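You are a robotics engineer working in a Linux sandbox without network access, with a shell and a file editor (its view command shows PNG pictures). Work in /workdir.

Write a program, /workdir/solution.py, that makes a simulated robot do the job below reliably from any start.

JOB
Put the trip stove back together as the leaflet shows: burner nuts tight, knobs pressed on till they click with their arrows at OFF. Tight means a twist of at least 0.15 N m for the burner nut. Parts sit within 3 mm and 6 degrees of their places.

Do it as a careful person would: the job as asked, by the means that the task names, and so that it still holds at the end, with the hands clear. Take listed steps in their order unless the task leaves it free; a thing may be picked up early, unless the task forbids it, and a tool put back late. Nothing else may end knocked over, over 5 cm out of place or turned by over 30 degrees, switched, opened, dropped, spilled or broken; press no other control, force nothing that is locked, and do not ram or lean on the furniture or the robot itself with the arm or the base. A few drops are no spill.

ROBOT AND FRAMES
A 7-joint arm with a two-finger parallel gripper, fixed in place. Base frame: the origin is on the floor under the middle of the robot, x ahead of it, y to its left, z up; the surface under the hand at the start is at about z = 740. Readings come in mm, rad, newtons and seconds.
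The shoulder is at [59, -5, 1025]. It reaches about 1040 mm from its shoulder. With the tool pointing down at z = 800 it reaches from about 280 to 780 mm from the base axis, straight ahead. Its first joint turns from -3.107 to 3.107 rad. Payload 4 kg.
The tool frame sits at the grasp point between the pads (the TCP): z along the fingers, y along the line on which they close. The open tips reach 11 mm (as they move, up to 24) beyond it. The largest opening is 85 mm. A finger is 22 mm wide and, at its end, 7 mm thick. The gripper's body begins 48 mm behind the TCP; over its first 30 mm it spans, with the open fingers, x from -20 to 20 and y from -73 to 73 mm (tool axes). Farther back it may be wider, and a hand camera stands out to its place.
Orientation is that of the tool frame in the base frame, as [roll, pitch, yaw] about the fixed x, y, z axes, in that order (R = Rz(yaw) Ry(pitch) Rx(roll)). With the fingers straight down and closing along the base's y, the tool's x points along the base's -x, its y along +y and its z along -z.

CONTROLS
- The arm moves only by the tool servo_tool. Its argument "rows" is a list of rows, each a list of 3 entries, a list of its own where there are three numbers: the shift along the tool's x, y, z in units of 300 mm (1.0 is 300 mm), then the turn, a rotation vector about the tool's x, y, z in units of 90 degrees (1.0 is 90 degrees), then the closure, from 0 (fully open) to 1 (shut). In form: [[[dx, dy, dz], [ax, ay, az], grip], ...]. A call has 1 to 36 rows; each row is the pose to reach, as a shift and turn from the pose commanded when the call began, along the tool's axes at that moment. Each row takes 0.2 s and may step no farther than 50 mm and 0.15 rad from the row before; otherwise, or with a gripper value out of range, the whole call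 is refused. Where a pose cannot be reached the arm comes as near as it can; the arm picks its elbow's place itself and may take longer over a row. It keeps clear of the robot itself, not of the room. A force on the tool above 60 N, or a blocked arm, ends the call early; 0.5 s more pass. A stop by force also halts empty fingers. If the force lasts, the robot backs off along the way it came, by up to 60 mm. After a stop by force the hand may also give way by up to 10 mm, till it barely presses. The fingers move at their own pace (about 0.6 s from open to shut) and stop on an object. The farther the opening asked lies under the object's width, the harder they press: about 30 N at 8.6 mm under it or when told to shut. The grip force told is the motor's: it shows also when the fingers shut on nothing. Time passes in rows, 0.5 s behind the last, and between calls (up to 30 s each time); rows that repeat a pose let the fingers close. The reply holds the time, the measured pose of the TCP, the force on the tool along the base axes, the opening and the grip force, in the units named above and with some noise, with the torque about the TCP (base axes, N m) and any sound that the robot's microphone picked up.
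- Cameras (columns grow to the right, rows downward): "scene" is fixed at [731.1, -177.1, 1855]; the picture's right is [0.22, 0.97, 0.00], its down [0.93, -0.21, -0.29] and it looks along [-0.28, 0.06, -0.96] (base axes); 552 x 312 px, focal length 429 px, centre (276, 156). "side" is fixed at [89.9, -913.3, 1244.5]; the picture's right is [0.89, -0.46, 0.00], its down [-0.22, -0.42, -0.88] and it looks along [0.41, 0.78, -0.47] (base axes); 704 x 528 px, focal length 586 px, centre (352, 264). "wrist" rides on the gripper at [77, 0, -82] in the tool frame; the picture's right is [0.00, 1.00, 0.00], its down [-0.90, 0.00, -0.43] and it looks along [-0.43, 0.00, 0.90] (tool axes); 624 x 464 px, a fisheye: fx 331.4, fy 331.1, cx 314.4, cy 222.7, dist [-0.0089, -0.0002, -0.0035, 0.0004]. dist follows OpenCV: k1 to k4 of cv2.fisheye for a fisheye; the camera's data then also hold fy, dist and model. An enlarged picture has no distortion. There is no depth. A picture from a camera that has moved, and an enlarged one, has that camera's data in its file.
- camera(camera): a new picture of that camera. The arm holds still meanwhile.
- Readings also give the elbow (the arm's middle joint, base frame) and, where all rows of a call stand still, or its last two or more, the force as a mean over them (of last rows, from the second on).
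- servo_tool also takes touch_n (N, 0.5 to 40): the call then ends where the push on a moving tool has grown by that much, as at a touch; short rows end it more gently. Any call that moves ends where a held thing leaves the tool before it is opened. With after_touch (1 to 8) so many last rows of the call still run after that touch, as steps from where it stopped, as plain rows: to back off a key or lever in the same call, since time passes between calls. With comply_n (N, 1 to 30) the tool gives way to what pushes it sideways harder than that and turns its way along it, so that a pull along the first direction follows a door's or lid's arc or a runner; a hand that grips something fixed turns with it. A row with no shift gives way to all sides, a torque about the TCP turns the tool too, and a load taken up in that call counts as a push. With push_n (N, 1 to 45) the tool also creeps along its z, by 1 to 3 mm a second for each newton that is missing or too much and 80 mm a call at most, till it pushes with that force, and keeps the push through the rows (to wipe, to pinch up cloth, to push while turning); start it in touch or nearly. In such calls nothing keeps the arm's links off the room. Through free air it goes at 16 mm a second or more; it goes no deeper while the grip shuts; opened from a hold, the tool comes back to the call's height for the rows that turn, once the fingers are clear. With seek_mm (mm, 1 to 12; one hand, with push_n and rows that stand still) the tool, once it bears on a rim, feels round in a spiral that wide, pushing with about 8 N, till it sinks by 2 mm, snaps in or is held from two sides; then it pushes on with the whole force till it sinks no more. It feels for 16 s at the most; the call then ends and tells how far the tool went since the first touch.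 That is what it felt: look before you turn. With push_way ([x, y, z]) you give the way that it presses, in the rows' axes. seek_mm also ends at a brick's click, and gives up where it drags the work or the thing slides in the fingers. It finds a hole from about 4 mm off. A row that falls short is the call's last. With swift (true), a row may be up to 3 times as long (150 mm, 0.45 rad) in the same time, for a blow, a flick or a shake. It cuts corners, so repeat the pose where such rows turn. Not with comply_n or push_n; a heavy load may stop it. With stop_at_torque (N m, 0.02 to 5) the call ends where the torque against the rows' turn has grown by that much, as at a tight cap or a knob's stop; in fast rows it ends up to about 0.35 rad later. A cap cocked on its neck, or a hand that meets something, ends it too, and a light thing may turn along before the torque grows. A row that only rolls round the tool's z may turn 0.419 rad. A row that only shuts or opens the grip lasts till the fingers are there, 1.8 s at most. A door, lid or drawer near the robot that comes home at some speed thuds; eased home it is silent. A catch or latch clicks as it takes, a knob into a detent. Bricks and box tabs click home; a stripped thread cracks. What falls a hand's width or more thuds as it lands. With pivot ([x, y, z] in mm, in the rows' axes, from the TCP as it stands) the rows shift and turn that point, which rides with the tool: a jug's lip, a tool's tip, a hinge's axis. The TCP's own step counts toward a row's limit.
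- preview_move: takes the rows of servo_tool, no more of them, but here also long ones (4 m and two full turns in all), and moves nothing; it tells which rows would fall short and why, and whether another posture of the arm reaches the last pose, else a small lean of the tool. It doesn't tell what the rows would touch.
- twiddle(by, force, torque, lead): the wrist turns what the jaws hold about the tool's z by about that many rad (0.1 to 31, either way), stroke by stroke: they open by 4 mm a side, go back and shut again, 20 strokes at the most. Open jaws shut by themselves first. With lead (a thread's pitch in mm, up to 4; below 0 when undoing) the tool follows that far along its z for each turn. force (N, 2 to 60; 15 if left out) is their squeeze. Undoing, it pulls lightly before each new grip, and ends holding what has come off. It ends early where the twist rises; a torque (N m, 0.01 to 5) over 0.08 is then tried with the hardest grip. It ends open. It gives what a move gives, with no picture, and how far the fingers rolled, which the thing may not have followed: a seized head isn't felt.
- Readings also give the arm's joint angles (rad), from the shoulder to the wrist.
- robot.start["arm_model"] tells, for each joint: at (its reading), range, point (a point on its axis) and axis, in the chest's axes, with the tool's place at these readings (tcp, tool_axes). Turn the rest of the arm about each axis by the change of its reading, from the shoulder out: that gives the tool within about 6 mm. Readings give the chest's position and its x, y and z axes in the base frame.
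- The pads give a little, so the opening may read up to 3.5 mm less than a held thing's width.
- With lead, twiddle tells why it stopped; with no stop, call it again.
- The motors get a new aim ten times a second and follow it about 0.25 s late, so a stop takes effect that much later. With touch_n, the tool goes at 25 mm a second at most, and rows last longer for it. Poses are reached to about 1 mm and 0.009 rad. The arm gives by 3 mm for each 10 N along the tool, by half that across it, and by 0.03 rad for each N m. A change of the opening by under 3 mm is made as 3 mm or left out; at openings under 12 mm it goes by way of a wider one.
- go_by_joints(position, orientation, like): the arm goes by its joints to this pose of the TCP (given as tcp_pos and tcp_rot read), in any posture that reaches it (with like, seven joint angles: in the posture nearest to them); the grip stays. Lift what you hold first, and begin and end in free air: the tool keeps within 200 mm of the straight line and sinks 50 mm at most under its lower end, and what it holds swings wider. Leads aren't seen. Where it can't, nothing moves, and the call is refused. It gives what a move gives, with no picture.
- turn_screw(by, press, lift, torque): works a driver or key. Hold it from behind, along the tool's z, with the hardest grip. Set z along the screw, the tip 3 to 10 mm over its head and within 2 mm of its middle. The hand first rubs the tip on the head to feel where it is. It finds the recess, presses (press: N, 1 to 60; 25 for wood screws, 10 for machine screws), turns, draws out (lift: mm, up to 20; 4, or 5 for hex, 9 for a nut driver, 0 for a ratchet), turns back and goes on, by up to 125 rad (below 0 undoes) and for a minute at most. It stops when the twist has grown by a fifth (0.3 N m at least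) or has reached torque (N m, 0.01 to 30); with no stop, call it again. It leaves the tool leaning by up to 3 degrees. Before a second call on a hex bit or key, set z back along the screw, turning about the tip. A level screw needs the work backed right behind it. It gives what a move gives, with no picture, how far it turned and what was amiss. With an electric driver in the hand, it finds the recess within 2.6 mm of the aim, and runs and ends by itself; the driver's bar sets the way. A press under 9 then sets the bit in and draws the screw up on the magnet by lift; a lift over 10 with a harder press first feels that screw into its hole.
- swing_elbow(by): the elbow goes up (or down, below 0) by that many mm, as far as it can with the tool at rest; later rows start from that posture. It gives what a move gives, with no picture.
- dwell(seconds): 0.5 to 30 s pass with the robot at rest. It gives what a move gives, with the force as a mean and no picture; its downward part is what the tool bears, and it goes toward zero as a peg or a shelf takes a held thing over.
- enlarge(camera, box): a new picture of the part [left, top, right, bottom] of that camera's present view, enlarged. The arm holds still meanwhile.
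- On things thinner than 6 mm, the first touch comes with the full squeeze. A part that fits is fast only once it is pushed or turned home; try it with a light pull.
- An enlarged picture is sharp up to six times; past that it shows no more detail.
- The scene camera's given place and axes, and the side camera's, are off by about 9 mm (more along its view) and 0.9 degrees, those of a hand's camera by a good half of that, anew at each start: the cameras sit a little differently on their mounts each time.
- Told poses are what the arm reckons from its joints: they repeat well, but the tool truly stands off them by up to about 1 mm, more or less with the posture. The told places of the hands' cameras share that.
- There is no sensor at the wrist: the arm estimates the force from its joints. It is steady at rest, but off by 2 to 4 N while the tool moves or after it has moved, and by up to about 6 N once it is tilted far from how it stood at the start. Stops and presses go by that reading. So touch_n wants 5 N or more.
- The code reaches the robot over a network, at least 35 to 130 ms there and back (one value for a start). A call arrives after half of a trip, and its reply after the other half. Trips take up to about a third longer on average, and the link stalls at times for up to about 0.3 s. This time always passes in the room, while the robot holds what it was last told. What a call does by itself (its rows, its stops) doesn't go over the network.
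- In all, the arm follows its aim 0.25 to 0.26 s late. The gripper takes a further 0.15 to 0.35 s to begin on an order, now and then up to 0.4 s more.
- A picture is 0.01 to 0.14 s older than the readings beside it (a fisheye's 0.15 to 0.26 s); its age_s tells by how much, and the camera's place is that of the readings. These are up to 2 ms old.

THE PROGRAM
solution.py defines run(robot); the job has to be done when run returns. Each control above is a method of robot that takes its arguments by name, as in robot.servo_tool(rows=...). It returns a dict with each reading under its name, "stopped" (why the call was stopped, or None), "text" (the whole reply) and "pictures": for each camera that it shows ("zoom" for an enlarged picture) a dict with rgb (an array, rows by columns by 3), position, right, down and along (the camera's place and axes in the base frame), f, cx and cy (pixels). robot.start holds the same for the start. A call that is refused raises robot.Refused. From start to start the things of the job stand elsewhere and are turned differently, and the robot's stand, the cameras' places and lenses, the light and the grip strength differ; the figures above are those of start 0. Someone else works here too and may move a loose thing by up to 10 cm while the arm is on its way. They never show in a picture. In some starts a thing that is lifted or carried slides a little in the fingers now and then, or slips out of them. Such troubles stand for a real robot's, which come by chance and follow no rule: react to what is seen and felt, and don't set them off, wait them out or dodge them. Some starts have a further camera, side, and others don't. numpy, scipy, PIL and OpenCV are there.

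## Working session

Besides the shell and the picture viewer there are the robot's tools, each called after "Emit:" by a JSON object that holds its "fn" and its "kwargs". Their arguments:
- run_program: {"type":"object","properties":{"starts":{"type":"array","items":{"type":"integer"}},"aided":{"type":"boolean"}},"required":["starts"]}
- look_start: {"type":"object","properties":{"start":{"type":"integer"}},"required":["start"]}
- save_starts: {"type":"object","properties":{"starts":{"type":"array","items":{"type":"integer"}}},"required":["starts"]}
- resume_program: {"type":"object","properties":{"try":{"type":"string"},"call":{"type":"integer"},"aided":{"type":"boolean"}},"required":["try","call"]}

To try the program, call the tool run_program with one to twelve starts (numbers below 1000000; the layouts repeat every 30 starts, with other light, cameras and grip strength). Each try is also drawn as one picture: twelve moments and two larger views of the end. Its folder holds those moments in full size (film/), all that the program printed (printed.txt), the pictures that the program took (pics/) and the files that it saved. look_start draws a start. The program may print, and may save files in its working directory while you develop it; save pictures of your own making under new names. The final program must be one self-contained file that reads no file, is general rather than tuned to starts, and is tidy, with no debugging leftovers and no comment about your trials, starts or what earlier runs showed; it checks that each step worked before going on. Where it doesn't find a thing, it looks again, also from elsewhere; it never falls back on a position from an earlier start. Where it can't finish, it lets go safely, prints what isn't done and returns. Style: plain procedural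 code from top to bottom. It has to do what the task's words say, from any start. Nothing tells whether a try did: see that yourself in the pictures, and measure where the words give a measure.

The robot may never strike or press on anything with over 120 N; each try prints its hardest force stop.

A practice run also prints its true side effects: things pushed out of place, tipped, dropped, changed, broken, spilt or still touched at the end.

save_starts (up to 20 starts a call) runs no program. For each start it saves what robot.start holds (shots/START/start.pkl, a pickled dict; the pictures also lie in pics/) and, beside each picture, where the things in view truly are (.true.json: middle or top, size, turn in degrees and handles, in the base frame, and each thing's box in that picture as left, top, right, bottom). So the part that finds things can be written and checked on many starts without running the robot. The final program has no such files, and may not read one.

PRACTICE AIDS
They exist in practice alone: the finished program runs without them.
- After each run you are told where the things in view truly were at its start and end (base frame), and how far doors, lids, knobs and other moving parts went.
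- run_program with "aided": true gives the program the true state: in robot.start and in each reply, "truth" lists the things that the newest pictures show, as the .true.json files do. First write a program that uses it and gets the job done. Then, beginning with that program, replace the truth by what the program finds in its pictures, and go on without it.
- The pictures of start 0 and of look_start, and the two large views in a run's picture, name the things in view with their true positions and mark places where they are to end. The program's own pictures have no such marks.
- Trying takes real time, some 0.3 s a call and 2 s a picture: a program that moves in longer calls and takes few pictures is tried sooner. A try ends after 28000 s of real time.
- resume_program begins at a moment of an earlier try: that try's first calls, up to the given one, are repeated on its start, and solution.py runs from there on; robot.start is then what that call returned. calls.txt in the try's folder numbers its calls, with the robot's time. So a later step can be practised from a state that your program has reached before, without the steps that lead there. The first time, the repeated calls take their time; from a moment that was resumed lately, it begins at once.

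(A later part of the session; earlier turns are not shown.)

View /workdir/v/a.png

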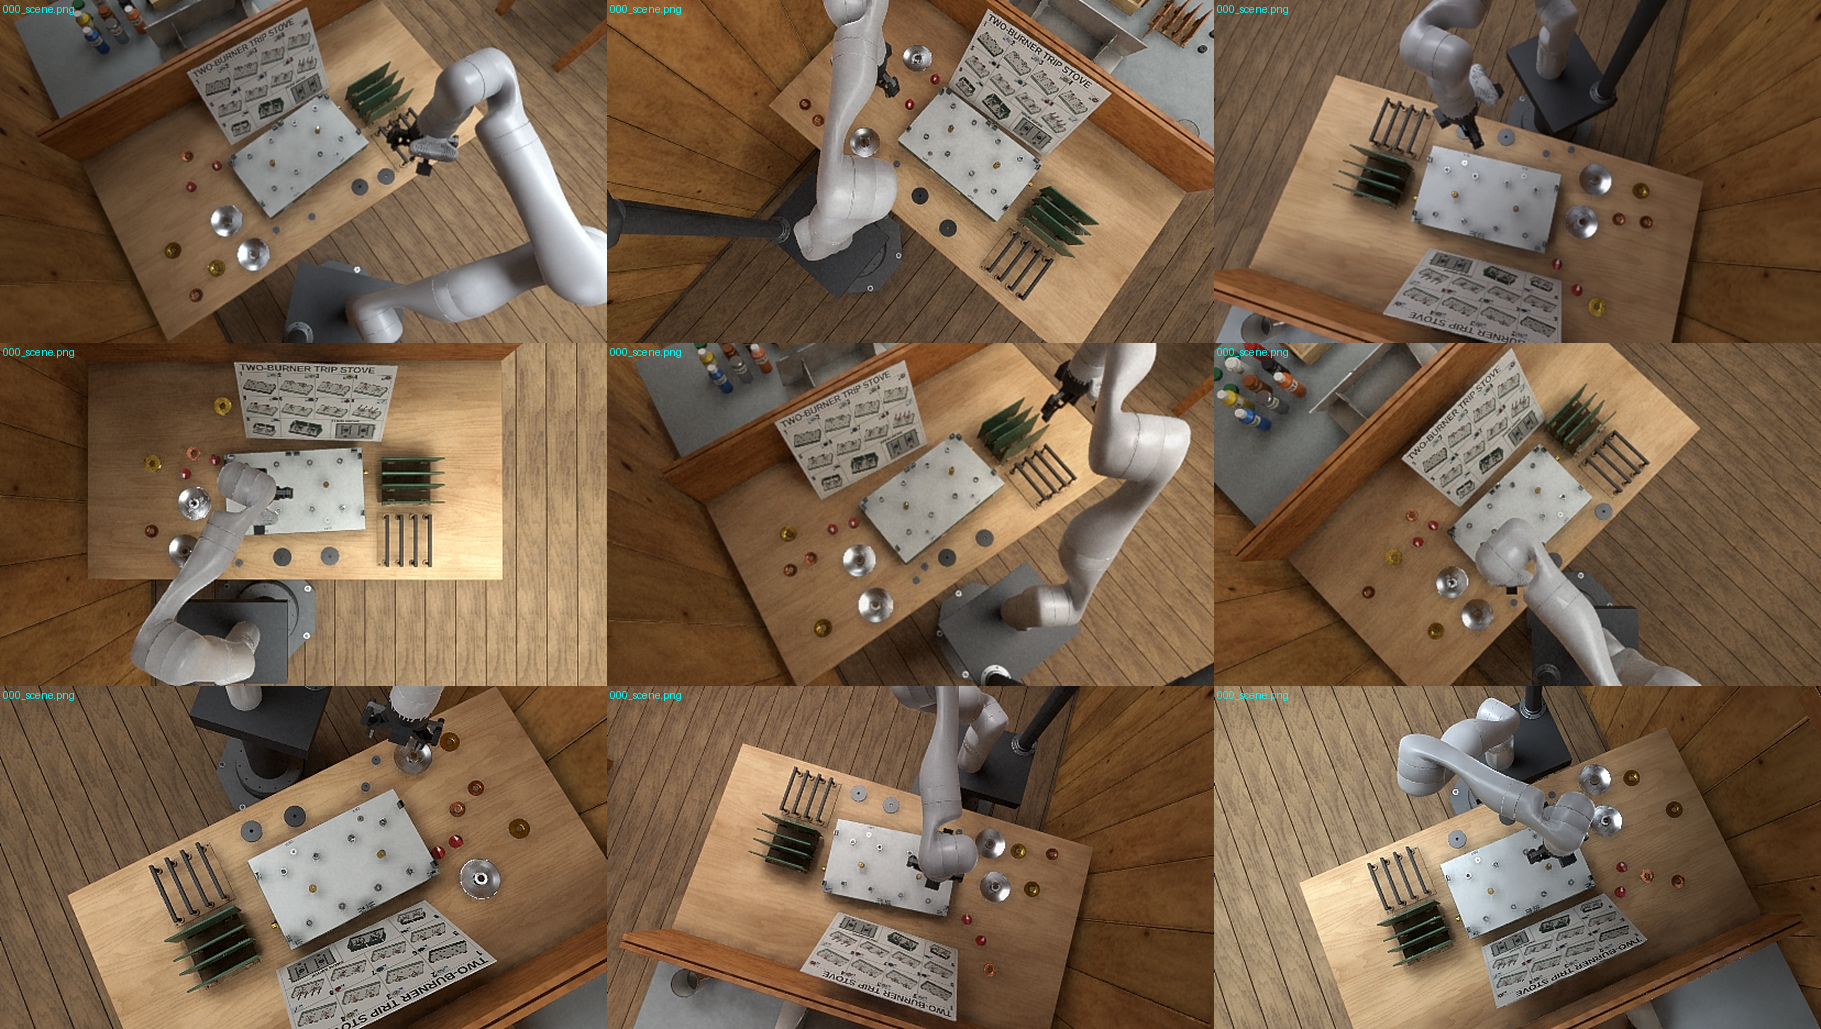

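```bash
cd /workdir; cat > lib1.py <<'E'
import numpy as np, pickle
from types import SimpleNamespace
from scipy.spatial.transform import Rotation as Rot
S=SimpleNamespace()
LOG=[]
def init(robot):
    S.robot=robot; S.last=robot.start; S.grip=1-robot.start['grip_width']/85.2
    if robot.start['grip_force']>5: S.grip=1.0
    S.grip=float(np.clip(S.grip,0,1)); S.cmd=pose()
def pose(r=None):
    r=r or S.last
    return np.array(r['tcp_pos'],float), Rot.from_euler('xyz',r['tcp_rot']).as_matrix()
def Rz(a): return Rot.from_euler('z',a).as_matrix()
def down(yaw,tilt=0.0):
    return Rz(yaw)@Rot.from_euler('y',-tilt).as_matrix()@np.diag([-1,1,-1.])
def tips(w): return np.interp(w,[0,17,30.5,42.5,55,68.5,85.2],[23.6,24,23.4,22.1,19.6,16.6,10.7])
def show(tag=''):
    r=S.last
    extra=[s for s in r['text'].split('\n') if not s.startswith(('t:','tcp_','ft_force','moment','grip_','joint','elbow','chest'))]
    print(tag,'t',r['t'],r['tcp_pos'],r['tcp_rot'],'F',r['ft_force'],'M',r['moment'],'w',r['grip_width'],r['grip_force'],'|',r['stopped'] or '',extra or '')
def send(poses,**kw):
    p0,R0=S.cmd
    rows=[[list(R0.T@(p-p0)/300),list(Rot.from_matrix(R0.T@R).as_rotvec()/(np.pi/2)),S.grip] for p,R in poses]
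    S.last=S.robot.servo_tool(rows=rows,**kw)
    S.cmd=poses[-1]
    if S.last['stopped'] or np.linalg.norm(pose()[0]-S.cmd[0])>6 or 'push_n' in kw or 'stopped in' in S.last['text']: S.cmd=pose()
    return S.last
def move(p,R=None,step=40,**kw):
    p0,R0=S.cmd; p=np.array(p,float); R=R0 if R is None else R
    w=Rot.from_matrix(R@R0.T).as_rotvec()
    n=int(max(1,np.ceil(np.linalg.norm(p-p0)/step),np.ceil(np.linalg.norm(w)/.14)))
    poses=[(p0+(p-p0)*k/n,Rot.from_rotvec(w*k/n).as_matrix()@R0) for k in range(1,n+1)]
    for i in range(0,n,36): send(poses[i:i+36],**kw)
    return S.last
def settle(p,R,tol=.45):
    aim=np.array(p,float); move(aim,R)
    for k in range(4):
        e=p-pose()[0]
        if np.linalg.norm(e[:2])<tol and abs(e[2])<.8: break
        aim=aim+.7*e; move(aim,R)
    S.cmd=(np.array(p,float),R)
    return k
def jaws(w):
    S.grip=float(np.clip(1-w/85.2,0,1)); send([S.cmd])
def proj(pic,P):
    d=np.atleast_2d(P)-pic['position']
    x=d@pic['right']; y=d@pic['down']; z=d@pic['along']
    r=np.hypot(x,y); th=np.arctan2(r,z); s=th/np.maximum(r,1e-9)
    return np.c_[314.4+331.4*x*s,222.7+331.1*y*s]
def shot(P,half,tag=''):
    p,R=pose()
    w=dict(position=p+R@[76.8,0,-80.8],right=R[:,1],down=R@[-.9028,0,-.4301],along=R@[-.4301,0,.9028])
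    u,v=proj(w,P)[0]
    u=np.clip(u,half,624-half); v=np.clip(v,half,464-half)
    z=S.robot.enlarge(camera='wrist',box=[int(u-half),int(v-half),int(u+half),int(v+half)])['pictures']['zoom']
    LOG.append((tag,{k:v for k,v in S.last.items() if k not in('pictures',)},z)); pickle.dump(LOG,open('log.pkl','wb')); return z
c0=np.array([445.72,-99.62,794.]); Q0=Rz(np.radians(-90.5))
W=lambda x,y,z=0: c0+Q0@np.array([x,y,z],float)
Z=np.array([0,0,1.])
E
cat > e5.py <<'E'
def disc(name,xy,d,h_tip,heading,lean,post,seat,hplace=np.radians(179.5),hh=8):
    R=down(heading,lean); tip=np.array([xy[0],xy[1],740+h_tip+11*abs(np.sin(lean))]); p=tip-R[:,2]*tips(d)
    cur=S.cmd[0]; move([cur[0],cur[1],max(cur[2],900)]); S.grip=1-(d+14)/85.2
    move([p[0],p[1],900],R); move(p+40*Z,R); shot([xy[0],xy[1],748],110,name+' hover')
    k=settle(p+12*Z,R); move(p,R,step=6,touch_n=8); show(name+' down %d'%k)
    jaws(0); show(name+' shut')
    pg,Rg=pose(); off=Rg.T@(np.array([xy[0],xy[1],740.])-pg); off[1]=0
    shot(pg+Rg@off+hh*Z,130,name+' grasp')
    move(p+20*Z,R,step=10); move([p[0],p[1],900],R); show(name+' lifted')
    R2=down(hplace,lean); t=post-R2@off
    move([t[0],t[1],900],R2); k=settle(t+55*Z,R2); show(name+' over %d'%k)
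    pg,Rg=pose(); shot(pg+Rg@off+hh*Z,130,name+' inhand')
    return t,R2,off
def seat(name,t,R2,z,d):
    move(t+(z-2)*Z,R2,step=4,touch_n=12); show(name+' seat'); print('   bottom at',pose()[0][2]-t[2], 'lateral',(pose()[0]-t)[:2])
    jaws(d+8); show(name+' open'); move(S.cmd[0]+45*Z); shot(W(95,15,z),120,name+' after')
def run(robot):
    init(robot)
    S.last=robot.go_by_joints(position=[430,0,1050],orientation=list(Rot.from_matrix(down(np.pi)).as_euler('xyz')),like=[0,.3,0,1.6,0,1.2,0]); S.cmd=pose(); show('home'); print(S.last['joint angles'])
    P=W(95,15)
    t,R,off=disc('pan',(410.2,215.6),31,6,np.radians(200),0,P,0,hh=16); seat('pan',t,R,0,31)
    t,R,off=disc('brass',(288.8,421.7),53,1.5,np.radians(230),0,P,16); seat('brass',t,R,16,53)
    t,R,off=disc('copper',(329.2,337.0),41,1.5,np.radians(230),0,P,24); seat('copper',t,R,24,41)
    t,R,off=disc('plate',(254.2,-56.6),57.5,1.0,np.radians(170),np.radians(10),P,32); seat('plate',t,R,32,58)
    t,R,off=disc('nut',(283.35,85.95),23,2,np.radians(180),np.radians(3),P,40,hh=10.5)
E
cat lib1.py e5.py > solution.py
```

```text
(no output)
```

Emit:
{"fn": "run_program", "kwargs": {"starts": [0], "aided": true}}

```text
start 0: the program ran to its end; ended at 127 s after 103 calls; force stops 0; side effects: cs nut1 is still touched; picture: runs/007_start0/film.png
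truly, at the start (base frame, mm): trip stove middle [445.0, -108.0, 792.0], turned -91.0 degrees; drip pan middle [270.0, 202.0, 748.0], turned -94.0 degrees; brass flame ring middle [509.0, 430.0, 744.0], turned -61.0 degrees; copper simmer ring middle [329.0, 337.0, 744.0], turned 71.0 degrees; copper simmer ring middle [628.0, 204.0, 744.0], turned -11.0 degrees; black burner plate middle [254.0, -57.0, 744.0], turned -88.0 degrees; brass flame ring middle [289.0, 422.0, 744.0], turned -12.0 degrees; black burner plate middle [256.0, -145.0, 744.0], turned 19.0 degrees; drip pan middle [410.0, 215.0, 748.0], turned -163.0 degrees; iron grate bar middle [310.0, -382.0, 779.0], turned -90.0 degrees; iron grate bar middle [310.0, -424.0, 779.0], turned -90.0 degrees; green windscreen middle [471.0, -450.0, 802.0], turned -90.0 degrees; green windscreen middle [425.0, -450.0, 802.0], turned -90.0 degrees; iron grate bar middle [310.0, -466.0, 779.0], turned -90.0 degrees; iron grate bar middle [310.0, -508.0, 779.0], turned -90.0 degrees; green windscreen middle [551.0, -450.0, 802.0], turned -90.0 degrees
truly, at the end (base frame, mm): trip stove middle [445.0, -108.0, 792.0], turned -91.0 degrees; drip pan middle [270.0, 202.0, 748.0], turned -94.0 degrees; brass flame ring middle [509.0, 430.0, 744.0], turned -61.0 degrees; copper simmer ring middle [459.0, -196.0, 823.0], turned 20.0 degrees; copper simmer ring middle [628.0, 204.0, 744.0], turned -11.0 degrees; black burner plate middle [459.0, -195.0, 831.0], turned -79.0 degrees; brass flame ring middle [459.0, -196.0, 815.0], turned -63.0 degrees; black burner plate middle [256.0, -145.0, 744.0], turned 19.0 degrees; drip pan middle [460.0, -196.0, 803.0], turned 177.0 degrees; iron grate bar middle [310.0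, -382.0, 779.0], turned -90.0 degrees; iron grate bar middle [310.0, -424.0, 779.0], turned -90.0 degrees; green windscreen middle [471.0, -450.0, 802.0], turned -90.0 degrees; green windscreen middle [425.0, -450.0, 802.0], turned -90.0 degrees; iron grate bar middle [310.0, -466.0, 779.0], turned -90.0 degrees; iron grate bar middle [310.0, -508.0, 779.0], turned -90.0 degrees; green windscreen middle [551.0, -450.0, 802.0], turned -90.0 degrees
[0.23, -0.05, -0.14] w 54.0 29.5 |  
   bottom at 16.99943620714737 lateral [-1.11077042 -0.45428695]
brass open t 59.8 [458.6, -195.2, 832.5] [-3.141, 0.0, -0.01] F [0.2, -0.6, 1.6] M [0.21, -0.08, -0.14] w 61.2 0.1 |  ['mean force: [0.23, -0.68, 1.6]']
copper down 0 t 69.6 [328.8, 337.5, 764.5] [-3.142, -0.002, 0.871] F [1.9, -1.3, 0.4] M [0.12, 0.22, -0.18] w 55.2 0.1 |  
copper shut t 71.3 [328.8, 337.5, 764.5] [-3.142, -0.002, 0.871] F [1.8, -1.2, 0.5] M [0.13, 0.19, -0.17] w 41.2 29.7 |  ['mean force: [1.9, -1.34, 0.47]']
copper lifted t 74.3 [328.7, 337.4, 900.3] [-3.142, -0.004, 0.873] F [2.3, -0.3, 0.2] M [-0.01, 0.37, -0.21] w 41.2 29.8 |  
copper over 3 t 81.7 [459.5, -195.4, 873.7] [3.14, 0.002, -0.005] F [2.2, -2.5, 1.1] M [0.48, 0.39, -0.08] w 41.2 29.6 |  
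copper seat t 84.2 [459.6, -195.2, 843.5] [3.14, 0.0, -0.004] F [-0.9, -0.2, 7.8] M [0.11, -0.06, -0.05] w 41.2 29.7 |  
   bottom at 25.0000449345049 lateral [-0.464263   -0.45120207]
copper open t 86.1 [459.4, -195.2, 843.5] [3.14, 0.002, -0.006] F [0.7, -0.7, 1.8] M [-0.01, -0.05, -0.05] w 49.2 0.1 |  ['mean force: [0.64, -0.61, 1.84]']
plate down 3 t 96.4 [257.9, -57.0, 761.3] [-3.14, 0.173, -0.171] F [2.6, 0.0, 0.4] M [-0.05, 0.4, 0.01] w 71.2 0.1 |  
plate shut t 98.2 [257.8, -57.0, 761.3] [-3.141, 0.173, -0.171] F [2.7, 0.1, 0.4] M [-0.05, 0.42, -0.01] w 56.8 30.1 |  ['mean force: [2.67, 0.05, 0.53]']
plate lifted t 100.5 [257.4, -57.5, 900.0] [-3.14, 0.173, -0.171] F [2.6, -1.2, -1.6] M [0.16, 0.4, -0.19] w 56.8 30.2 |  
plate over 3 t 106.6 [462.9, -194.8, 871.2] [-3.14, 0.173, -0.012] F [2.6, -1.2, -0.1] M [0.17, 0.27, -0.25] w 56.8 29.6 |  
plate seat t 108.7 [463.1, -194.8, 848.1] [-3.14, 0.173, -0.012] F [0.3, -2.0, 6.2] M [0.39, 0.01, -0.06] w 56.8 30.2 |  
   bottom at 32.805698637053524 lateral [-0.43845444 -0.02088326]
plate open t 110.3 [463.0, -194.8, 848.1] [-3.14, 0.173, -0.012] F [1.3, -2.7, 1.4] M [0.38, -0.04, -0.05] w 66.0 0.1 |  ['mean force: [1.44, -2.67, 1.37]']
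nut down 0 t 118.1 [284.5, 85.9, 766.6] [3.142, 0.054, 0.0] F [2.6, -1.8, -0.4] M [0.24, 0.25, -0.06] w 37.2 0.0 |  
nut shut t 119.5 [284.7, 86.0, 766.7] [3.142, 0.054, 0.0] F [2.8, -1.9, -0.3] M [0.26, 0.24, -0.1] w 23.5 29.9 |  ['mean force: [2.79, -1.84, -0.27]']
nut lifted t 121.8 [283.4, 85.8, 900.4] [3.141, 0.054, -0.002] F [1.8, -1.2, -0.1] M [0.13, 0.22, -0.28] w 23.5 30.5 |  
nut over 0 t 126.5 [461.6, -194.9, 876.2] [-3.138, 0.054, -0.009] F [0.6, -0.9, 0.2] M [0.0, 0.1, -0.2] w 23.5 29.6 |
```

```bash
cd /workdir; cat > lm.py <<'E'
import pickle,sys
from PIL import Image,ImageDraw
L=pickle.load(open(sys.argv[1]+'/log.pkl','rb')); cols=int(sys.argv[2]); sz=int(sys.argv[3])
idx=eval(sys.argv[4]) if len(sys.argv)>4 else range(len(L))
idx=[i for i in idx if i<len(L)]
W=Image.new('RGB',(sz*cols,sz*((len(idx)+cols-1)//cols)))
for k,i in enumerate(idx):
    im=Image.fromarray(L[i][2]['rgb']); im=im.resize((sz,sz*im.height//im.width),Image.LANCZOS).point(lambda v:int(255*(v/255)**.75))
    ImageDraw.Draw(im).text((3,3),f'{i} {L[i][0]}',fill=(0,255,255)); W.paste(im,((k%cols)*sz,(k//cols)*sz))
W.save('v/a.png')
E
R=$(ls -d runs/* | tail -1); echo $R; cut -c1-300 $R/printed.txt; python3 lm.py $R 4 380; tail -3 $R/calls.txt
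```

```text
runs/007_start0
home t 7.7 [430.5, 0.0, 1049.9] [3.141, 0.0, 0.0] F [1.8, -1.5, 1.0] M [0.2, 0.1, -0.18] w 85.2 0.0 |  
[-0.056, 0.161, -0.061, 1.67, 0.01, 1.311, -0.007]
pan down 1 t 15.1 [410.4, 215.9, 769.0] [3.14, 0.002, 0.347] F [0.6, -1.5, 0.6] M [0.13, 0.02, 0.02] w 45.2 0.1 |  
pan shut t 16.3 [410.1, 215.6, 769.8] [3.14, 0.002, 0.347] F [1.8, -1.6, 0.9] M [0.28, 0.2, 0.05] w 32.0 29.6 |  ['mean force: [1.29, -1.53, 0.77]']
pan lifted t 19.3 [409.3, 216.4, 900.3] [3.14, 0.002, 0.347] F [2.6, -1.4, 0.8] M [0.22, 0.37, -0.34] w 32.0 29.8 |  
pan over 1 t 25.1 [459.7, -194.7, 878.6] [3.14, 0.002, -0.007] F [2.6, -0.2, 0.3] M [-0.12, 0.27, -0.15] w 32.0 29.9 |  
pan seat t 28.8 [459.8, -195.1, 824.7] [3.14, 0.002, -0.007] F [0.4, -0.4, 5.5] M [0.12, 0.27, -0.05] w 32.0 30.5 |  
   bottom at 0.9002313108496764 lateral [ 0.06322567 -0.35406002]
pan open t 30.4 [459.8, -195.1, 824.7] [3.14, 0.002, -0.007] F [1.5, -1.3, 0.5] M [0.22, 0.24, -0.07] w 39.2 0.2 |  ['mean force: [1.66, -1.23, 0.6]']
brass down 3 t 42.6 [288.8, 421.9, 760.5] [3.14, -0.002, 0.875] F [1.9, -2.4, 0.8] M [0.15, 0.12, -0.15] w 67.2 0.2 |  
brass shut t 44.5 [288.4, 421.8, 761.5] [3.14, 0.0, 0.875] F [2.1, -3.0, 0.2] M [0.37, 0.27, -0.14] w 54.0 29.7 |  ['mean force: [2.04, -2.96, 0.39]']
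brass lifted t 46.9 [288.2, 422.3, 899.9] [3.14, 0.0, 0.875] F [-0.5, -2.0, -0.6] M [0.29, -0.12, -0.23] w 54.0 29.2 |  
brass over 3 t 55.3 [459.6, -195.1, 869.8] [-3.141, 0.0, -0.01] F [-1.1, -0.2, 0.8] M [-0.08, -0.13, -0.16] w 54.0 29.9 |  
brass seat t 58.2 [458.6, -195.2, 832.5] [-3.141, 0.0, -0.01] F [-0.9, -0.1, 7.8] M [0.23, -0.05, -0.14] w 54.0 29.5 |  
   bottom at 16.99943620714737 lateral [-1.11077042 -0.45428695]
brass open t 59.8 [458.6, -195.2, 832.5] [-3.141, 0.0, -0.01] F [0.2, -0.6, 1.6] M [0.21, -0.08, -0.14] w 61.2 0.1 |  ['mean force: [0.23, -0.68, 1.6]']
copper down 0 t 69.6 [328.8, 337.5, 764.5] [-3.142, -0.002, 0.871] F [1.9, -1.3, 0.4] M [0.12, 0.22, -0.18] w 55.2 0.1 |  
copper shut t 71.3 [328.8, 337.5, 764.5] [-3.142, -0.002, 0.871] F [1.8, -1.2, 0.5] M [0.13, 0.19, -0.17] w 41.2 29.7 |  ['mean force: [1.9, -1.34, 0.47]']
copper lifted t 74.3 [328.7, 337.4, 900.3] [-3.142, -0.004, 0.873] F [2.3, -0.3, 0.2] M [-0.01, 0.37, -0.21] w 41.2 29.8 |  
copper over 3 t 81.7 [459.5, -195.4, 873.7] [3.14, 0.002, -0.005] F [2.2, -2.5, 1.1] M [0.48, 0.39, -0.08] w 41.2 29.6 |  
copper seat t 84.2 [459.6, -195.2, 843.5] [3.14, 0.0, -0.004] F [-0.9, -0.2, 7.8] M [0.11, -0.06, -0.05] w 41.2 29.7 |  
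   bottom at 25.0000449345049 lateral [-0.464263   -0.45120207]
copper open t 86.1 [459.4, -195.2, 843.5] [3.14, 0.002, -0.006] F [0.7, -0.7, 1.8] M [-0.01, -0.05, -0.05] w 49.2 0.1 |  ['mean force: [0.64, -0.61, 1.84]']
plate down 3 t 96.4 [257.9, -57.0, 761.3] [-3.14, 0.173, -0.171] F [2.6, 0.0, 0.4] M [-0.05, 0.4, 0.01] w 71.2 0.1 |  
plate shut t 98.2 [257.8, -57.0, 761.3] [-3.141, 0.173, -0.171] F [2.7, 0.1, 0.4] M [-0.05, 0.42, -0.01] w 56.8 30.1 |  ['mean force: [2.67, 0.05, 0.53]']
plate lifted t 100.5 [257.4, -57.5, 900.0] [-3.14, 0.173, -0.171] F [2.6, -1.2, -1.6] M [0.16, 0.4, -0.19] w 56.8 30.2 |  
plate over 3 t 106.6 [462.9, -194.8, 871.2] [-3.14, 0.173, -0.012] F [2.6, -1.2, -0.1] M [0.17, 0.27, -0.25] w 56.8 29.6 |  
plate seat t 108.7 [463.1, -194.8, 848.1] [-3.14, 0.173, -0.012] F [0.3, -2.0, 6.2] M [0.39, 0.01, -0.06] w 56.8 30.2 |  
   bottom at 32.805698637053524 lateral [-0.43845444 -0.02088326]
plate open t 110.3 [463.0, -194.8, 848.1] [-3.14, 0.173, -0.012] F [1.3, -2.7, 1.4] M [0.38, -0.04, -0.05] w 66.0 0.1 |  ['mean force: [1.44, -2.67, 1.37]']
nut down 0 t 118.1 [284.5, 85.9, 766.6] [3.142, 0.054, 0.0] F [2.6, -1.8, -0.4] M [0.24, 0.25, -0.06] w 37.2 0.0 |  
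nut shut t 119.5 [284.7, 86.0, 766.7] [3.142, 0.054, 0.0] F [2.8, -1.9, -0.3] M [0.26, 0.24, -0.1] w 23.5 29.9 |  ['mean force: [2.79, -1.84, -0.27]']
nut lifted t 121.8 [283.4, 85.8, 900.4] [3.141, 0.054, -0.002] F [1.8, -1.2, -0.1] M [0.13, 0.22, -0.28] w 23.5 30.5 |  
nut over 0 t 126.5 [461.6, -194.9, 876.2] [-3.138, 0.054, -0.009] F [0.6, -0.9, 0.2] M [0.0, 0.1, -0.2] w 23.5 29.6 |  
101 125.0 s servo_tool
102 126.5 s servo_tool
103 126.7 s enlarge
```

View /workdir/v/a.png

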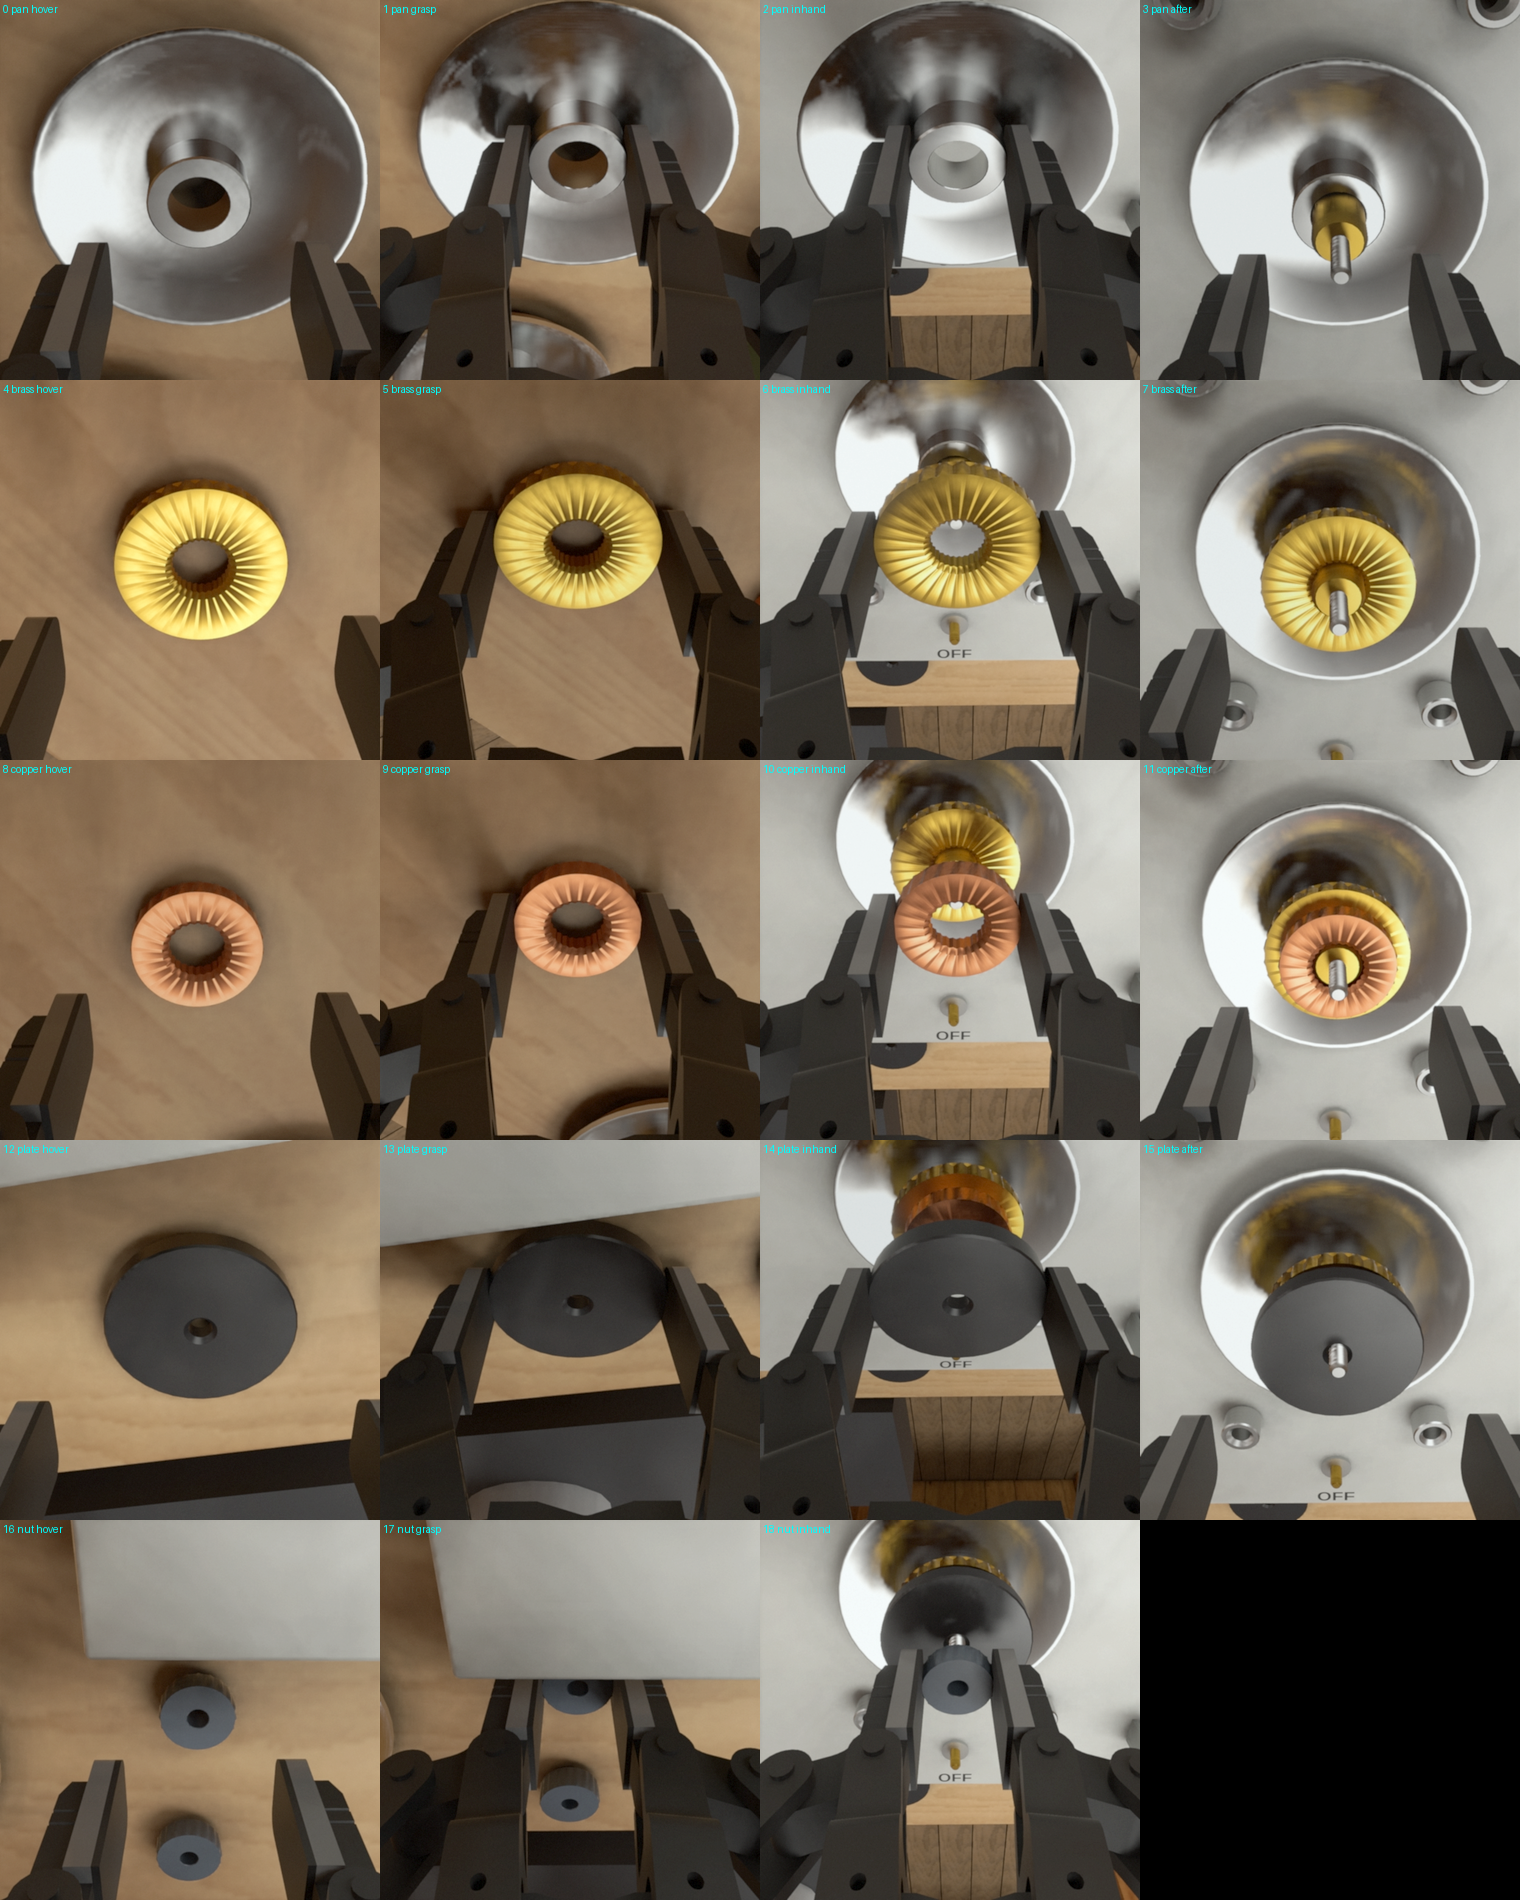

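```bash
cd /workdir; sed -i 's/-99.62,794\./-99.62,795./' lib1.py; cat > e6.py <<'E'
def run(robot):
    init(robot)
    p,R=pose(); H=np.radians(179.5)
    move(p-15*Z,step=2,touch_n=6); show('nut touch'); print('bottom',pose()[0][2]-26.6-795)
    S.last=robot.servo_tool(rows=[[[0,0,0],[0,0,0],1]]*5,push_n=5); show('push'); S.cmd=pose()
    shot(W(95,15,55),100,'nut on')
    jaws(33); show('open'); shot(W(95,15,55),100,'nut released')
    q=W(95,15); q[2]=pose()[0][2]; settle(q,down(H)); jaws(0); show('regrip')
    for k in range(6):
        S.last=robot.twiddle(by=25,force=15,torque=.25,lead=1); show('twiddle'); print(S.last['text'][-400:])
        S.cmd=pose(); S.grip=1-S.last['grip_width']/85.2
        shot(W(95,15,50),100,'tw%d'%k)
        if S.last['stopped']: break
    move(S.cmd[0]+50*Z); shot(W(95,15,50),70,'nut done')
    # knob by base
    kc=np.array([546.4,171.1,740]); arrow=np.radians(179.2)
    R=down(arrow); p=kc+Z*(3+tips(34)); S.grip=1-46/85.2
    move([S.cmd[0][0],S.cmd[0][1],910]); move([p[0],p[1],910],R); move(p+45*Z); shot(kc+12*Z,110,'knob hover')
    settle(p+25*Z,R); move(p,R,step=6,touch_n=8); jaws(0); show('knob shut')
    pg,Rg=pose(); off=Rg.T@(kc-pg); off[1]=0
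    move([p[0],p[1],900]); R=down(H); t=W(95,-90)-R@off
    move([t[0],t[1],900],R); settle(t+18*Z,R); shot(pose()[0]+R@off+15*Z,120,'knob inhand')
    move(t-2*Z,step=2,touch_n=6); show('knob touch'); print('bottom',pose()[0][2]-t[2])
    for f in (10,20,30):
        S.last=robot.servo_tool(rows=[[[0,0,0],[0,0,0],1]]*5,push_n=f); show('push %d'%f); S.cmd=pose(); print('bottom',pose()[0][2]-t[2])
    jaws(44); move(S.cmd[0]+40*Z); shot(W(95,-90,15),100,'knob after')
    # bar
    b=np.array([310,-382,811.]); R=down(np.pi); p=b+Z*(tips(10)-14); S.grip=1-26/85.2
    move([S.cmd[0][0],S.cmd[0][1],920]); move([p[0],p[1],920],R); move(p+45*Z); shot(b,230,'bar hover')
    settle(p+20*Z,R); move(p,R,step=6,touch_n=8); jaws(0); show('bar shut'); shot(b,230,'bar grasp')
    pg,Rg=pose(); off=Rg.T@(b-63*Z-pg); off[1]=0
    move(p+25*Z,step=8); show('out'); move([p[0],p[1],945]); R=down(H); t=W(140,15)-R@off
    move([t[0],t[1],945],R); settle(t+20*Z,R); show('bar over'); shot(pose()[0],230,'bar inhand')
    LOG.append(('side',{},robot.enlarge(camera='side',box=[270,120,470,340])['pictures']['zoom']))
    move(t-3*Z,step=3,touch_n=10); show('bar touch'); print('bottom',pose()[0]-t)
    jaws(24); move(S.cmd[0]+50*Z); shot(W(140,15,60),230,'bar after')
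    # screen
    b=np.array([423.2,-450,856.]); R=down(np.pi/2); p=b+Z*(tips(5)-25); S.grip=1-24/85.2
    move([S.cmd[0][0],S.cmd[0][1],950]); move([p[0],p[1],950],R); move(p+45*Z); shot(b,230,'scr hover')
    settle(p+30*Z,R); move(p,R,step=6,touch_n=8); jaws(0); show('scr shut'); shot(b,230,'scr grasp')
    pg,Rg=pose(); off=Rg.T@(b-108*Z-pg); off[1]=0
    move(p+40*Z,step=8); show('out'); move([p[0],p[1],990]); R=down(H-np.pi/2); t=W(98,112.4)-R@off
    move([t[0],t[1],990],R); settle(t+32*Z,R); show('scr over'); shot(pose()[0],230,'scr inhand')
    LOG.append(('side',{},robot.enlarge(camera='side',box=[300,100,520,330])['pictures']['zoom']))
    move(t-3*Z,step=3,touch_n=10); show('scr touch'); print('bottom',pose()[0]-t)
    jaws(24); move(S.cmd[0]+50*Z); shot(W(98,112,100),230,'scr after')
E
cat lib1.py e6.py > solution.py
```

```text
(no output)
```

Emit:
{"fn": "resume_program", "kwargs": {"try": "runs/007_start0", "call": 103, "aided": true}}

```text
start 0: the program crashed; ended at 373 s after 82 calls; force stops 0; side effects: none; picture: runs/008_start0/film.png
truly, at the start (base frame, mm): trip stove middle [445.0, -108.0, 792.0], turned -91.0 degrees; drip pan middle [270.0, 202.0, 748.0], turned -94.0 degrees; brass flame ring middle [509.0, 430.0, 744.0], turned -61.0 degrees; copper simmer ring middle [329.0, 337.0, 744.0], turned 71.0 degrees; copper simmer ring middle [628.0, 204.0, 744.0], turned -11.0 degrees; black burner plate middle [254.0, -57.0, 744.0], turned -88.0 degrees; brass flame ring middle [289.0, 422.0, 744.0], turned -12.0 degrees; black burner plate middle [256.0, -145.0, 744.0], turned 19.0 degrees; drip pan middle [410.0, 215.0, 748.0], turned -163.0 degrees; iron grate bar middle [310.0, -382.0, 779.0], turned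 -90.0 degrees; iron grate bar middle [310.0, -424.0, 779.0], turned -90.0 degrees; green windscreen middle [471.0, -450.0, 802.0], turned -90.0 degrees; green windscreen middle [425.0, -450.0, 802.0], turned -90.0 degrees; iron grate bar middle [310.0, -466.0, 779.0], turned -90.0 degrees; iron grate bar middle [310.0, -508.0, 779.0], turned -90.0 degrees; green windscreen middle [551.0, -450.0, 802.0], turned -90.0 degrees
truly, at the end (base frame, mm): trip stove middle [445.0, -108.0, 792.0], turned -91.0 degrees; drip pan middle [270.0, 202.0, 748.0], turned -94.0 degrees; brass flame ring middle [509.0, 430.0, 744.0], turned -61.0 degrees; copper simmer ring middle [459.0, -196.0, 823.0], turned 20.0 degrees; copper simmer ring middle [628.0, 204.0, 744.0], turned -11.0 degrees; black burner plate middle [459.0, -195.0, 831.0], turned -79.0 degrees; brass flame ring middle [459.0, -196.0, 815.0], turned -63.0 degrees; black burner plate middle [256.0, -145.0, 744.0], turned 19.0 degrees; drip pan middle [460.0, -196.0, 803.0], turned 177.0 degrees; iron grate bar middle [310.0, -382.0, 779.0], turned -90.0 degrees; iron grate bar middle [310.0, -424.0, 779.0], turned -90.0 degrees; green windscreen middle [471.0, -450.0, 802.0], turned -90.0 degrees; green windscreen middle [425.0, -450.0, 802.0], turned -90.0 degrees; iron grate bar middle [310.0, -466.0, 779.0], turned -90.0 degrees; iron grate bar middle [310.0, -508.0, 779.0], turned -90.0 degrees; green windscreen middle [551.0, -450.0, 802.0], turned -90.0 degrees
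bottom 8.467761803108488
push 10 t 336.6 [115.8, -213.1, 926.5] [3.141, -0.002, -0.009] F [1.0, -1.2, 1.1] M [0.15, 0.13, 0.12] w 0.0 23.8 |  ['mean force: [0.53, -1.17, 0.72]']
bottom -5.732238196891558
push 20 t 338.2 [116.1, -213.3, 904.9] [3.141, -0.004, -0.009] F [0.3, -0.9, 1.5] M [0.12, 0.03, 0.0] w 0.0 24.4 |  ['mean force: [0.87, -1.64, 0.77]']
bottom -27.33223819689158
push 30 t 339.8 [116.1, -213.5, 876.0] [3.141, -0.002, -0.009] F [-0.1, -1.9, -0.2] M [0.2, -0.22, -0.13] w 0.0 24.0 |  ['mean force: [0.73, -1.52, -0.22]']
bottom -56.23223819689156
bar shut t 351.6 [124.3, -220.4, 897.0] [3.129, -0.009, 0.0] F [0.3, 0.2, 0.9] M [-0.04, 0.04, -0.01] w 0.0 22.8 |  ['mean force: [0.33, 0.26, 1.01]']
out t 352.5 [126.5, -222.8, 895.9] [3.129, -0.009, 0.0] F [0.9, -1.0, 1.3] M [0.12, 0.25, 0.06] w 0.0 22.6 |  ['out of reach, approached as far as the arm can: row 1 (row 1: joint 6, 7 at its end (1 is at the shoulder); short by 5.0 mm and 0.0 rad)']
bar over t 357.9 [132.8, -219.9, 901.4] [3.126, -0.022, 0.016] F [1.0, -1.2, -0.3] M [0.04, -0.11, -0.23] w 0.0 22.8 |  ['out of reach, approached as far as the arm can: row 1 (row 1: joint 6, 7 at its end (1 is at the shoulder); short by 37.0 mm and 0.0 rad)']
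bar touch t 360.3 [132.9, -220.1, 878.0] [3.126, -0.022, 0.016] F [0.6, -0.2, 0.1] M [-0.03, -0.01, 0.01] w 0.0 22.7 |  
bottom [-142.25323611   18.03681738  -69.68821631]
scr shut t 371.9 [131.0, -219.9, 898.3] [3.112, -0.031, 0.014] F [-0.3, 0.0, 0.7] M [-0.08, -0.13, 0.02] w 0.0 24.8 |  ['mean force: [-0.24, -0.11, 0.71]']
Traceback (most recent call last):
  File "solution.py", line 101, in run
    move(p+40*Z,step=8); show('out'); move([p[0],p[1],990]); R=down(H-np.pi/2); t=W(98,112.4)-R@off
    ~~~~^^^^^^^^^^^^^^^
  File "solution.py", line 33, in move
    for i in range(0,n,36): send(poses[i:i+36],**kw)
                            ~~~~^^^^^^^^^^^^^^^^^^^^
  File "solution.py", line 24, in send
    S.last=S.robot.servo_tool(rows=rows,**kw)
           ~~~~~~~~~~~~~~~~~~^^^^^^^^^^^^^^^^
Refused: row 1 steps farther than a row can; nothing moved
```

```bash
cd /workdir; R=$(ls -d runs/* | tail -1); echo $R; cut -c1-500 $R/printed.txt; python3 lm.py $R 4 420; tail -3 $R/calls.txt
```

```text
runs/008_start0
nut touch t 129.0 [461.5, -195.1, 867.7] [-3.14, 0.054, -0.009] F [1.5, -1.2, -0.2] M [0.07, 0.2, -0.12] w 23.5 29.8 | stopped in row 8: the force on the tool changed by as much as was asked; the commanded pose now lies on the row's line, as far along as the tool got ["stopped in row 8: the force on the tool changed by as much as was asked; the commanded pose now lies on the row's line, as far along as the tool got"]
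bottom 46.10000000000002
push t 130.6 [461.5, -195.1, 867.7] [-3.14, 0.054, -0.01] F [-0.1, -1.8, 5.2] M [0.09, 0.25, -0.13] w 23.5 29.8 |  ['mean force: [0.02, -1.8, 4.54]']
open t 132.5 [461.5, -195.1, 867.7] [-3.14, 0.054, -0.009] F [1.5, -0.9, -0.7] M [0.1, 0.21, -0.11] w 33.5 0.1 |  ['mean force: [1.46, -1.01, -0.59]']
regrip t 135.6 [460.0, -195.0, 867.1] [3.14, -0.003, -0.009] F [1.9, -2.7, 0.5] M [0.37, 0.12, -0.06] w 23.2 29.5 |  ['mean force: [1.62, -2.52, 0.29]']
twiddle t 198.5 [459.0, -195.4, 863.9] [3.14, 0.005, 2.079] F [2.4, -1.6, 1.5] M [0.2, 0.24, -0.18] w 35.2 0.0 |  ['mean force: [2.48, -1.63, 1.55]', 'fingers rolled: 16.755', 'strokes: 6']
s: [459.0, -195.4, 863.9]
tcp_rot: [3.14, 0.005, 2.079]
ft_force: [2.4, -1.6, 1.5]
mean force: [2.48, -1.63, 1.55]
moment: [0.2, 0.24, -0.18]
grip_width: 35.2
grip_force: 0.0
joint angles: [0.223, 0.752, 1.1, 1.817, -0.77, 1.066, -3.032]
elbow: [346.9, 56.0, 1328.0]
chest position: [0.1, -0.1, 1024.9]
chest axes: [[1.0, 0.0, 0.0], [0.0, 1.0, 0.0], [0.0, 0.0, 1.0]]
fingers rolled: 16.755
strokes: 6
twiddle t 269.9 [459.4, -195.3, 861.6] [-3.133, 0.012, 2.077] F [0.3, -0.9, 0.8] M [0.06, -0.05, -0.09] w 35.2 0.1 |  ['mean force: [0.16, -1.06, 0.76]', 'fingers rolled: 15.708', 'strokes: 6']
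.4, -195.3, 861.6]
tcp_rot: [-3.133, 0.012, 2.077]
ft_force: [0.3, -0.9, 0.8]
mean force: [0.16, -1.06, 0.76]
moment: [0.06, -0.05, -0.09]
grip_width: 35.2
grip_force: 0.1
joint angles: [0.243, 0.775, 1.129, 1.819, -0.789, 1.073, -3.023]
elbow: [351.9, 63.0, 1321.0]
chest position: [0.1, -0.1, 1024.9]
chest axes: [[1.0, 0.0, 0.0], [0.0, 1.0, 0.0], [0.0, 0.0, 1.0]]
fingers rolled: 15.708
strokes: 6
twiddle t 310.0 [459.1, -195.3, 860.3] [-3.129, 0.0, 3.077] F [1.8, -1.6, 0.6] M [0.1, 0.14, -0.22] w 35.5 0.1 | the twist at the wrist rose to the torque asked for ['mean force: [1.9, -1.63, 0.47]', 'fingers rolled: 5.62', 'strokes: 4', 'stopped: the twist at the wrist rose to the torque asked for']
rce: [1.8, -1.6, 0.6]
mean force: [1.9, -1.63, 0.47]
moment: [0.1, 0.14, -0.22]
grip_width: 35.5
grip_force: 0.1
joint angles: [0.124, 0.665, 0.883, 1.819, -0.613, 0.951, -2.183]
elbow: [322.1, 25.1, 1352.9]
chest position: [0.1, -0.1, 1024.9]
chest axes: [[1.0, 0.0, 0.0], [0.0, 1.0, 0.0], [0.0, 0.0, 1.0]]
fingers rolled: 5.62
strokes: 4
stopped: the twist at the wrist rose to the torque asked for
knob shut t 323.2 [487.6, -48.8, 878.4] [3.136, 0.01, 1.91] F [1.0, -1.6, 0.2] M [0.2, 0.14, -0.16] w 0.0 24.0 |  ['mean force: [1.07, -1.53, 0.2]']
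knob touch t 335.1 [116.1, -212.4, 940.7] [3.141, -0.004, -0.009] F [0.4, -1.3, 0.8] M [0.3, 0.06, -0.09] w 0.0 23.8 |  
bottom 8.467761803108488
push 10 t 336.6 [115.8, -213.1, 926.5] [3.141, -0.002, -0.009] F [1.0, -1.2, 1.1] M [0.15, 0.13, 0.12] w 0.0 23.8 |  ['mean force: [0.53, -1.17, 0.72]']
bottom -5.732238196891558
push 20 t 338.2 [116.1, -213.3, 904.9] [3.141, -0.004, -0.009] F [0.3, -0.9, 1.5] M [0.12, 0.03, 0.0] w 0.0 24.4 |  ['mean force: [0.87, -1.64, 0.77]']
bottom -27.33223819689158
push 30 t 339.8 [116.1, -213.5, 876.0] [3.141, -0.002, -0.009] F [-0.1, -1.9, -0.2] M [0.2, -0.22, -0.13] w 0.0 24.0 |  ['mean force: [0.73, -1.52, -0.22]']
bottom -56.23223819689156
bar shut t 351.6 [124.3, -220.4, 897.0] [3.129, -0.009, 0.0] F [0.3, 0.2, 0.9] M [-0.04, 0.04, -0.01] w 0.0 22.8 |  ['mean force: [0.33, 0.26, 1.01]']
out t 352.5 [126.5, -222.8, 895.9] [3.129, -0.009, 0.0] F [0.9, -1.0, 1.3] M [0.12, 0.25, 0.06] w 0.0 22.6 |  ['out of reach, approached as far as the arm can: row 1 (row 1: joint 6, 7 at its end (1 is at the shoulder); short by 5.0 mm and 0.0 rad)']
bar over t 357.9 [132.8, -219.9, 901.4] [3.126, -0.022, 0.016] F [1.0, -1.2, -0.3] M [0.04, -0.11, -0.23] w 0.0 22.8 |  ['out of reach, approached as far as the arm can: row 1 (row 1: joint 6, 7 at its end (1 is at the shoulder); short by 37.0 mm and 0.0 rad)']
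bar touch t 360.3 [132.9, -220.1, 878.0] [3.126, -0.022, 0.016] F [0.6, -0.2, 0.1] M [-0.03, -0.01, 0.01] w 0.0 22.7 |  
bottom [-142.25323611   18.03681738  -69.68821631]
scr shut t 371.9 [131.0, -219.9, 898.3] [3.112, -0.031, 0.014] F [-0.3, 0.0, 0.7] M [-0.08, -0.13, 0.02] w 0.0 24.8 |  ['mean force: [-0.24, -0.11, 0.71]']
Traceback (most recent call last):
  File "solution.py", line 101, in run
    move(p+40*Z,step=8); show('out'); move([p[0],p[1],990]); R=down(H-np.pi/2); t=W(98,112.4)-R@off
    ~~~~^^^^^^^^^^^^^^^
  File "solution.py", line 33, in move
    for i in range(0,n,36): send(poses[i:i+36],**kw)
                            ~~~~^^^^^^^^^^^^^^^^^^^^
  File "solution.py", line 24, in send
    S.last=S.robot.servo_tool(rows=rows,**kw)
           ~~~~~~~~~~~~~~~~~~^^^^^^^^^^^^^^^^
Refused: row 1 steps farther than a row can; nothing moved
182 371.9 s servo_tool
183 371.9 s enlarge
184 372.7 s servo_tool
```

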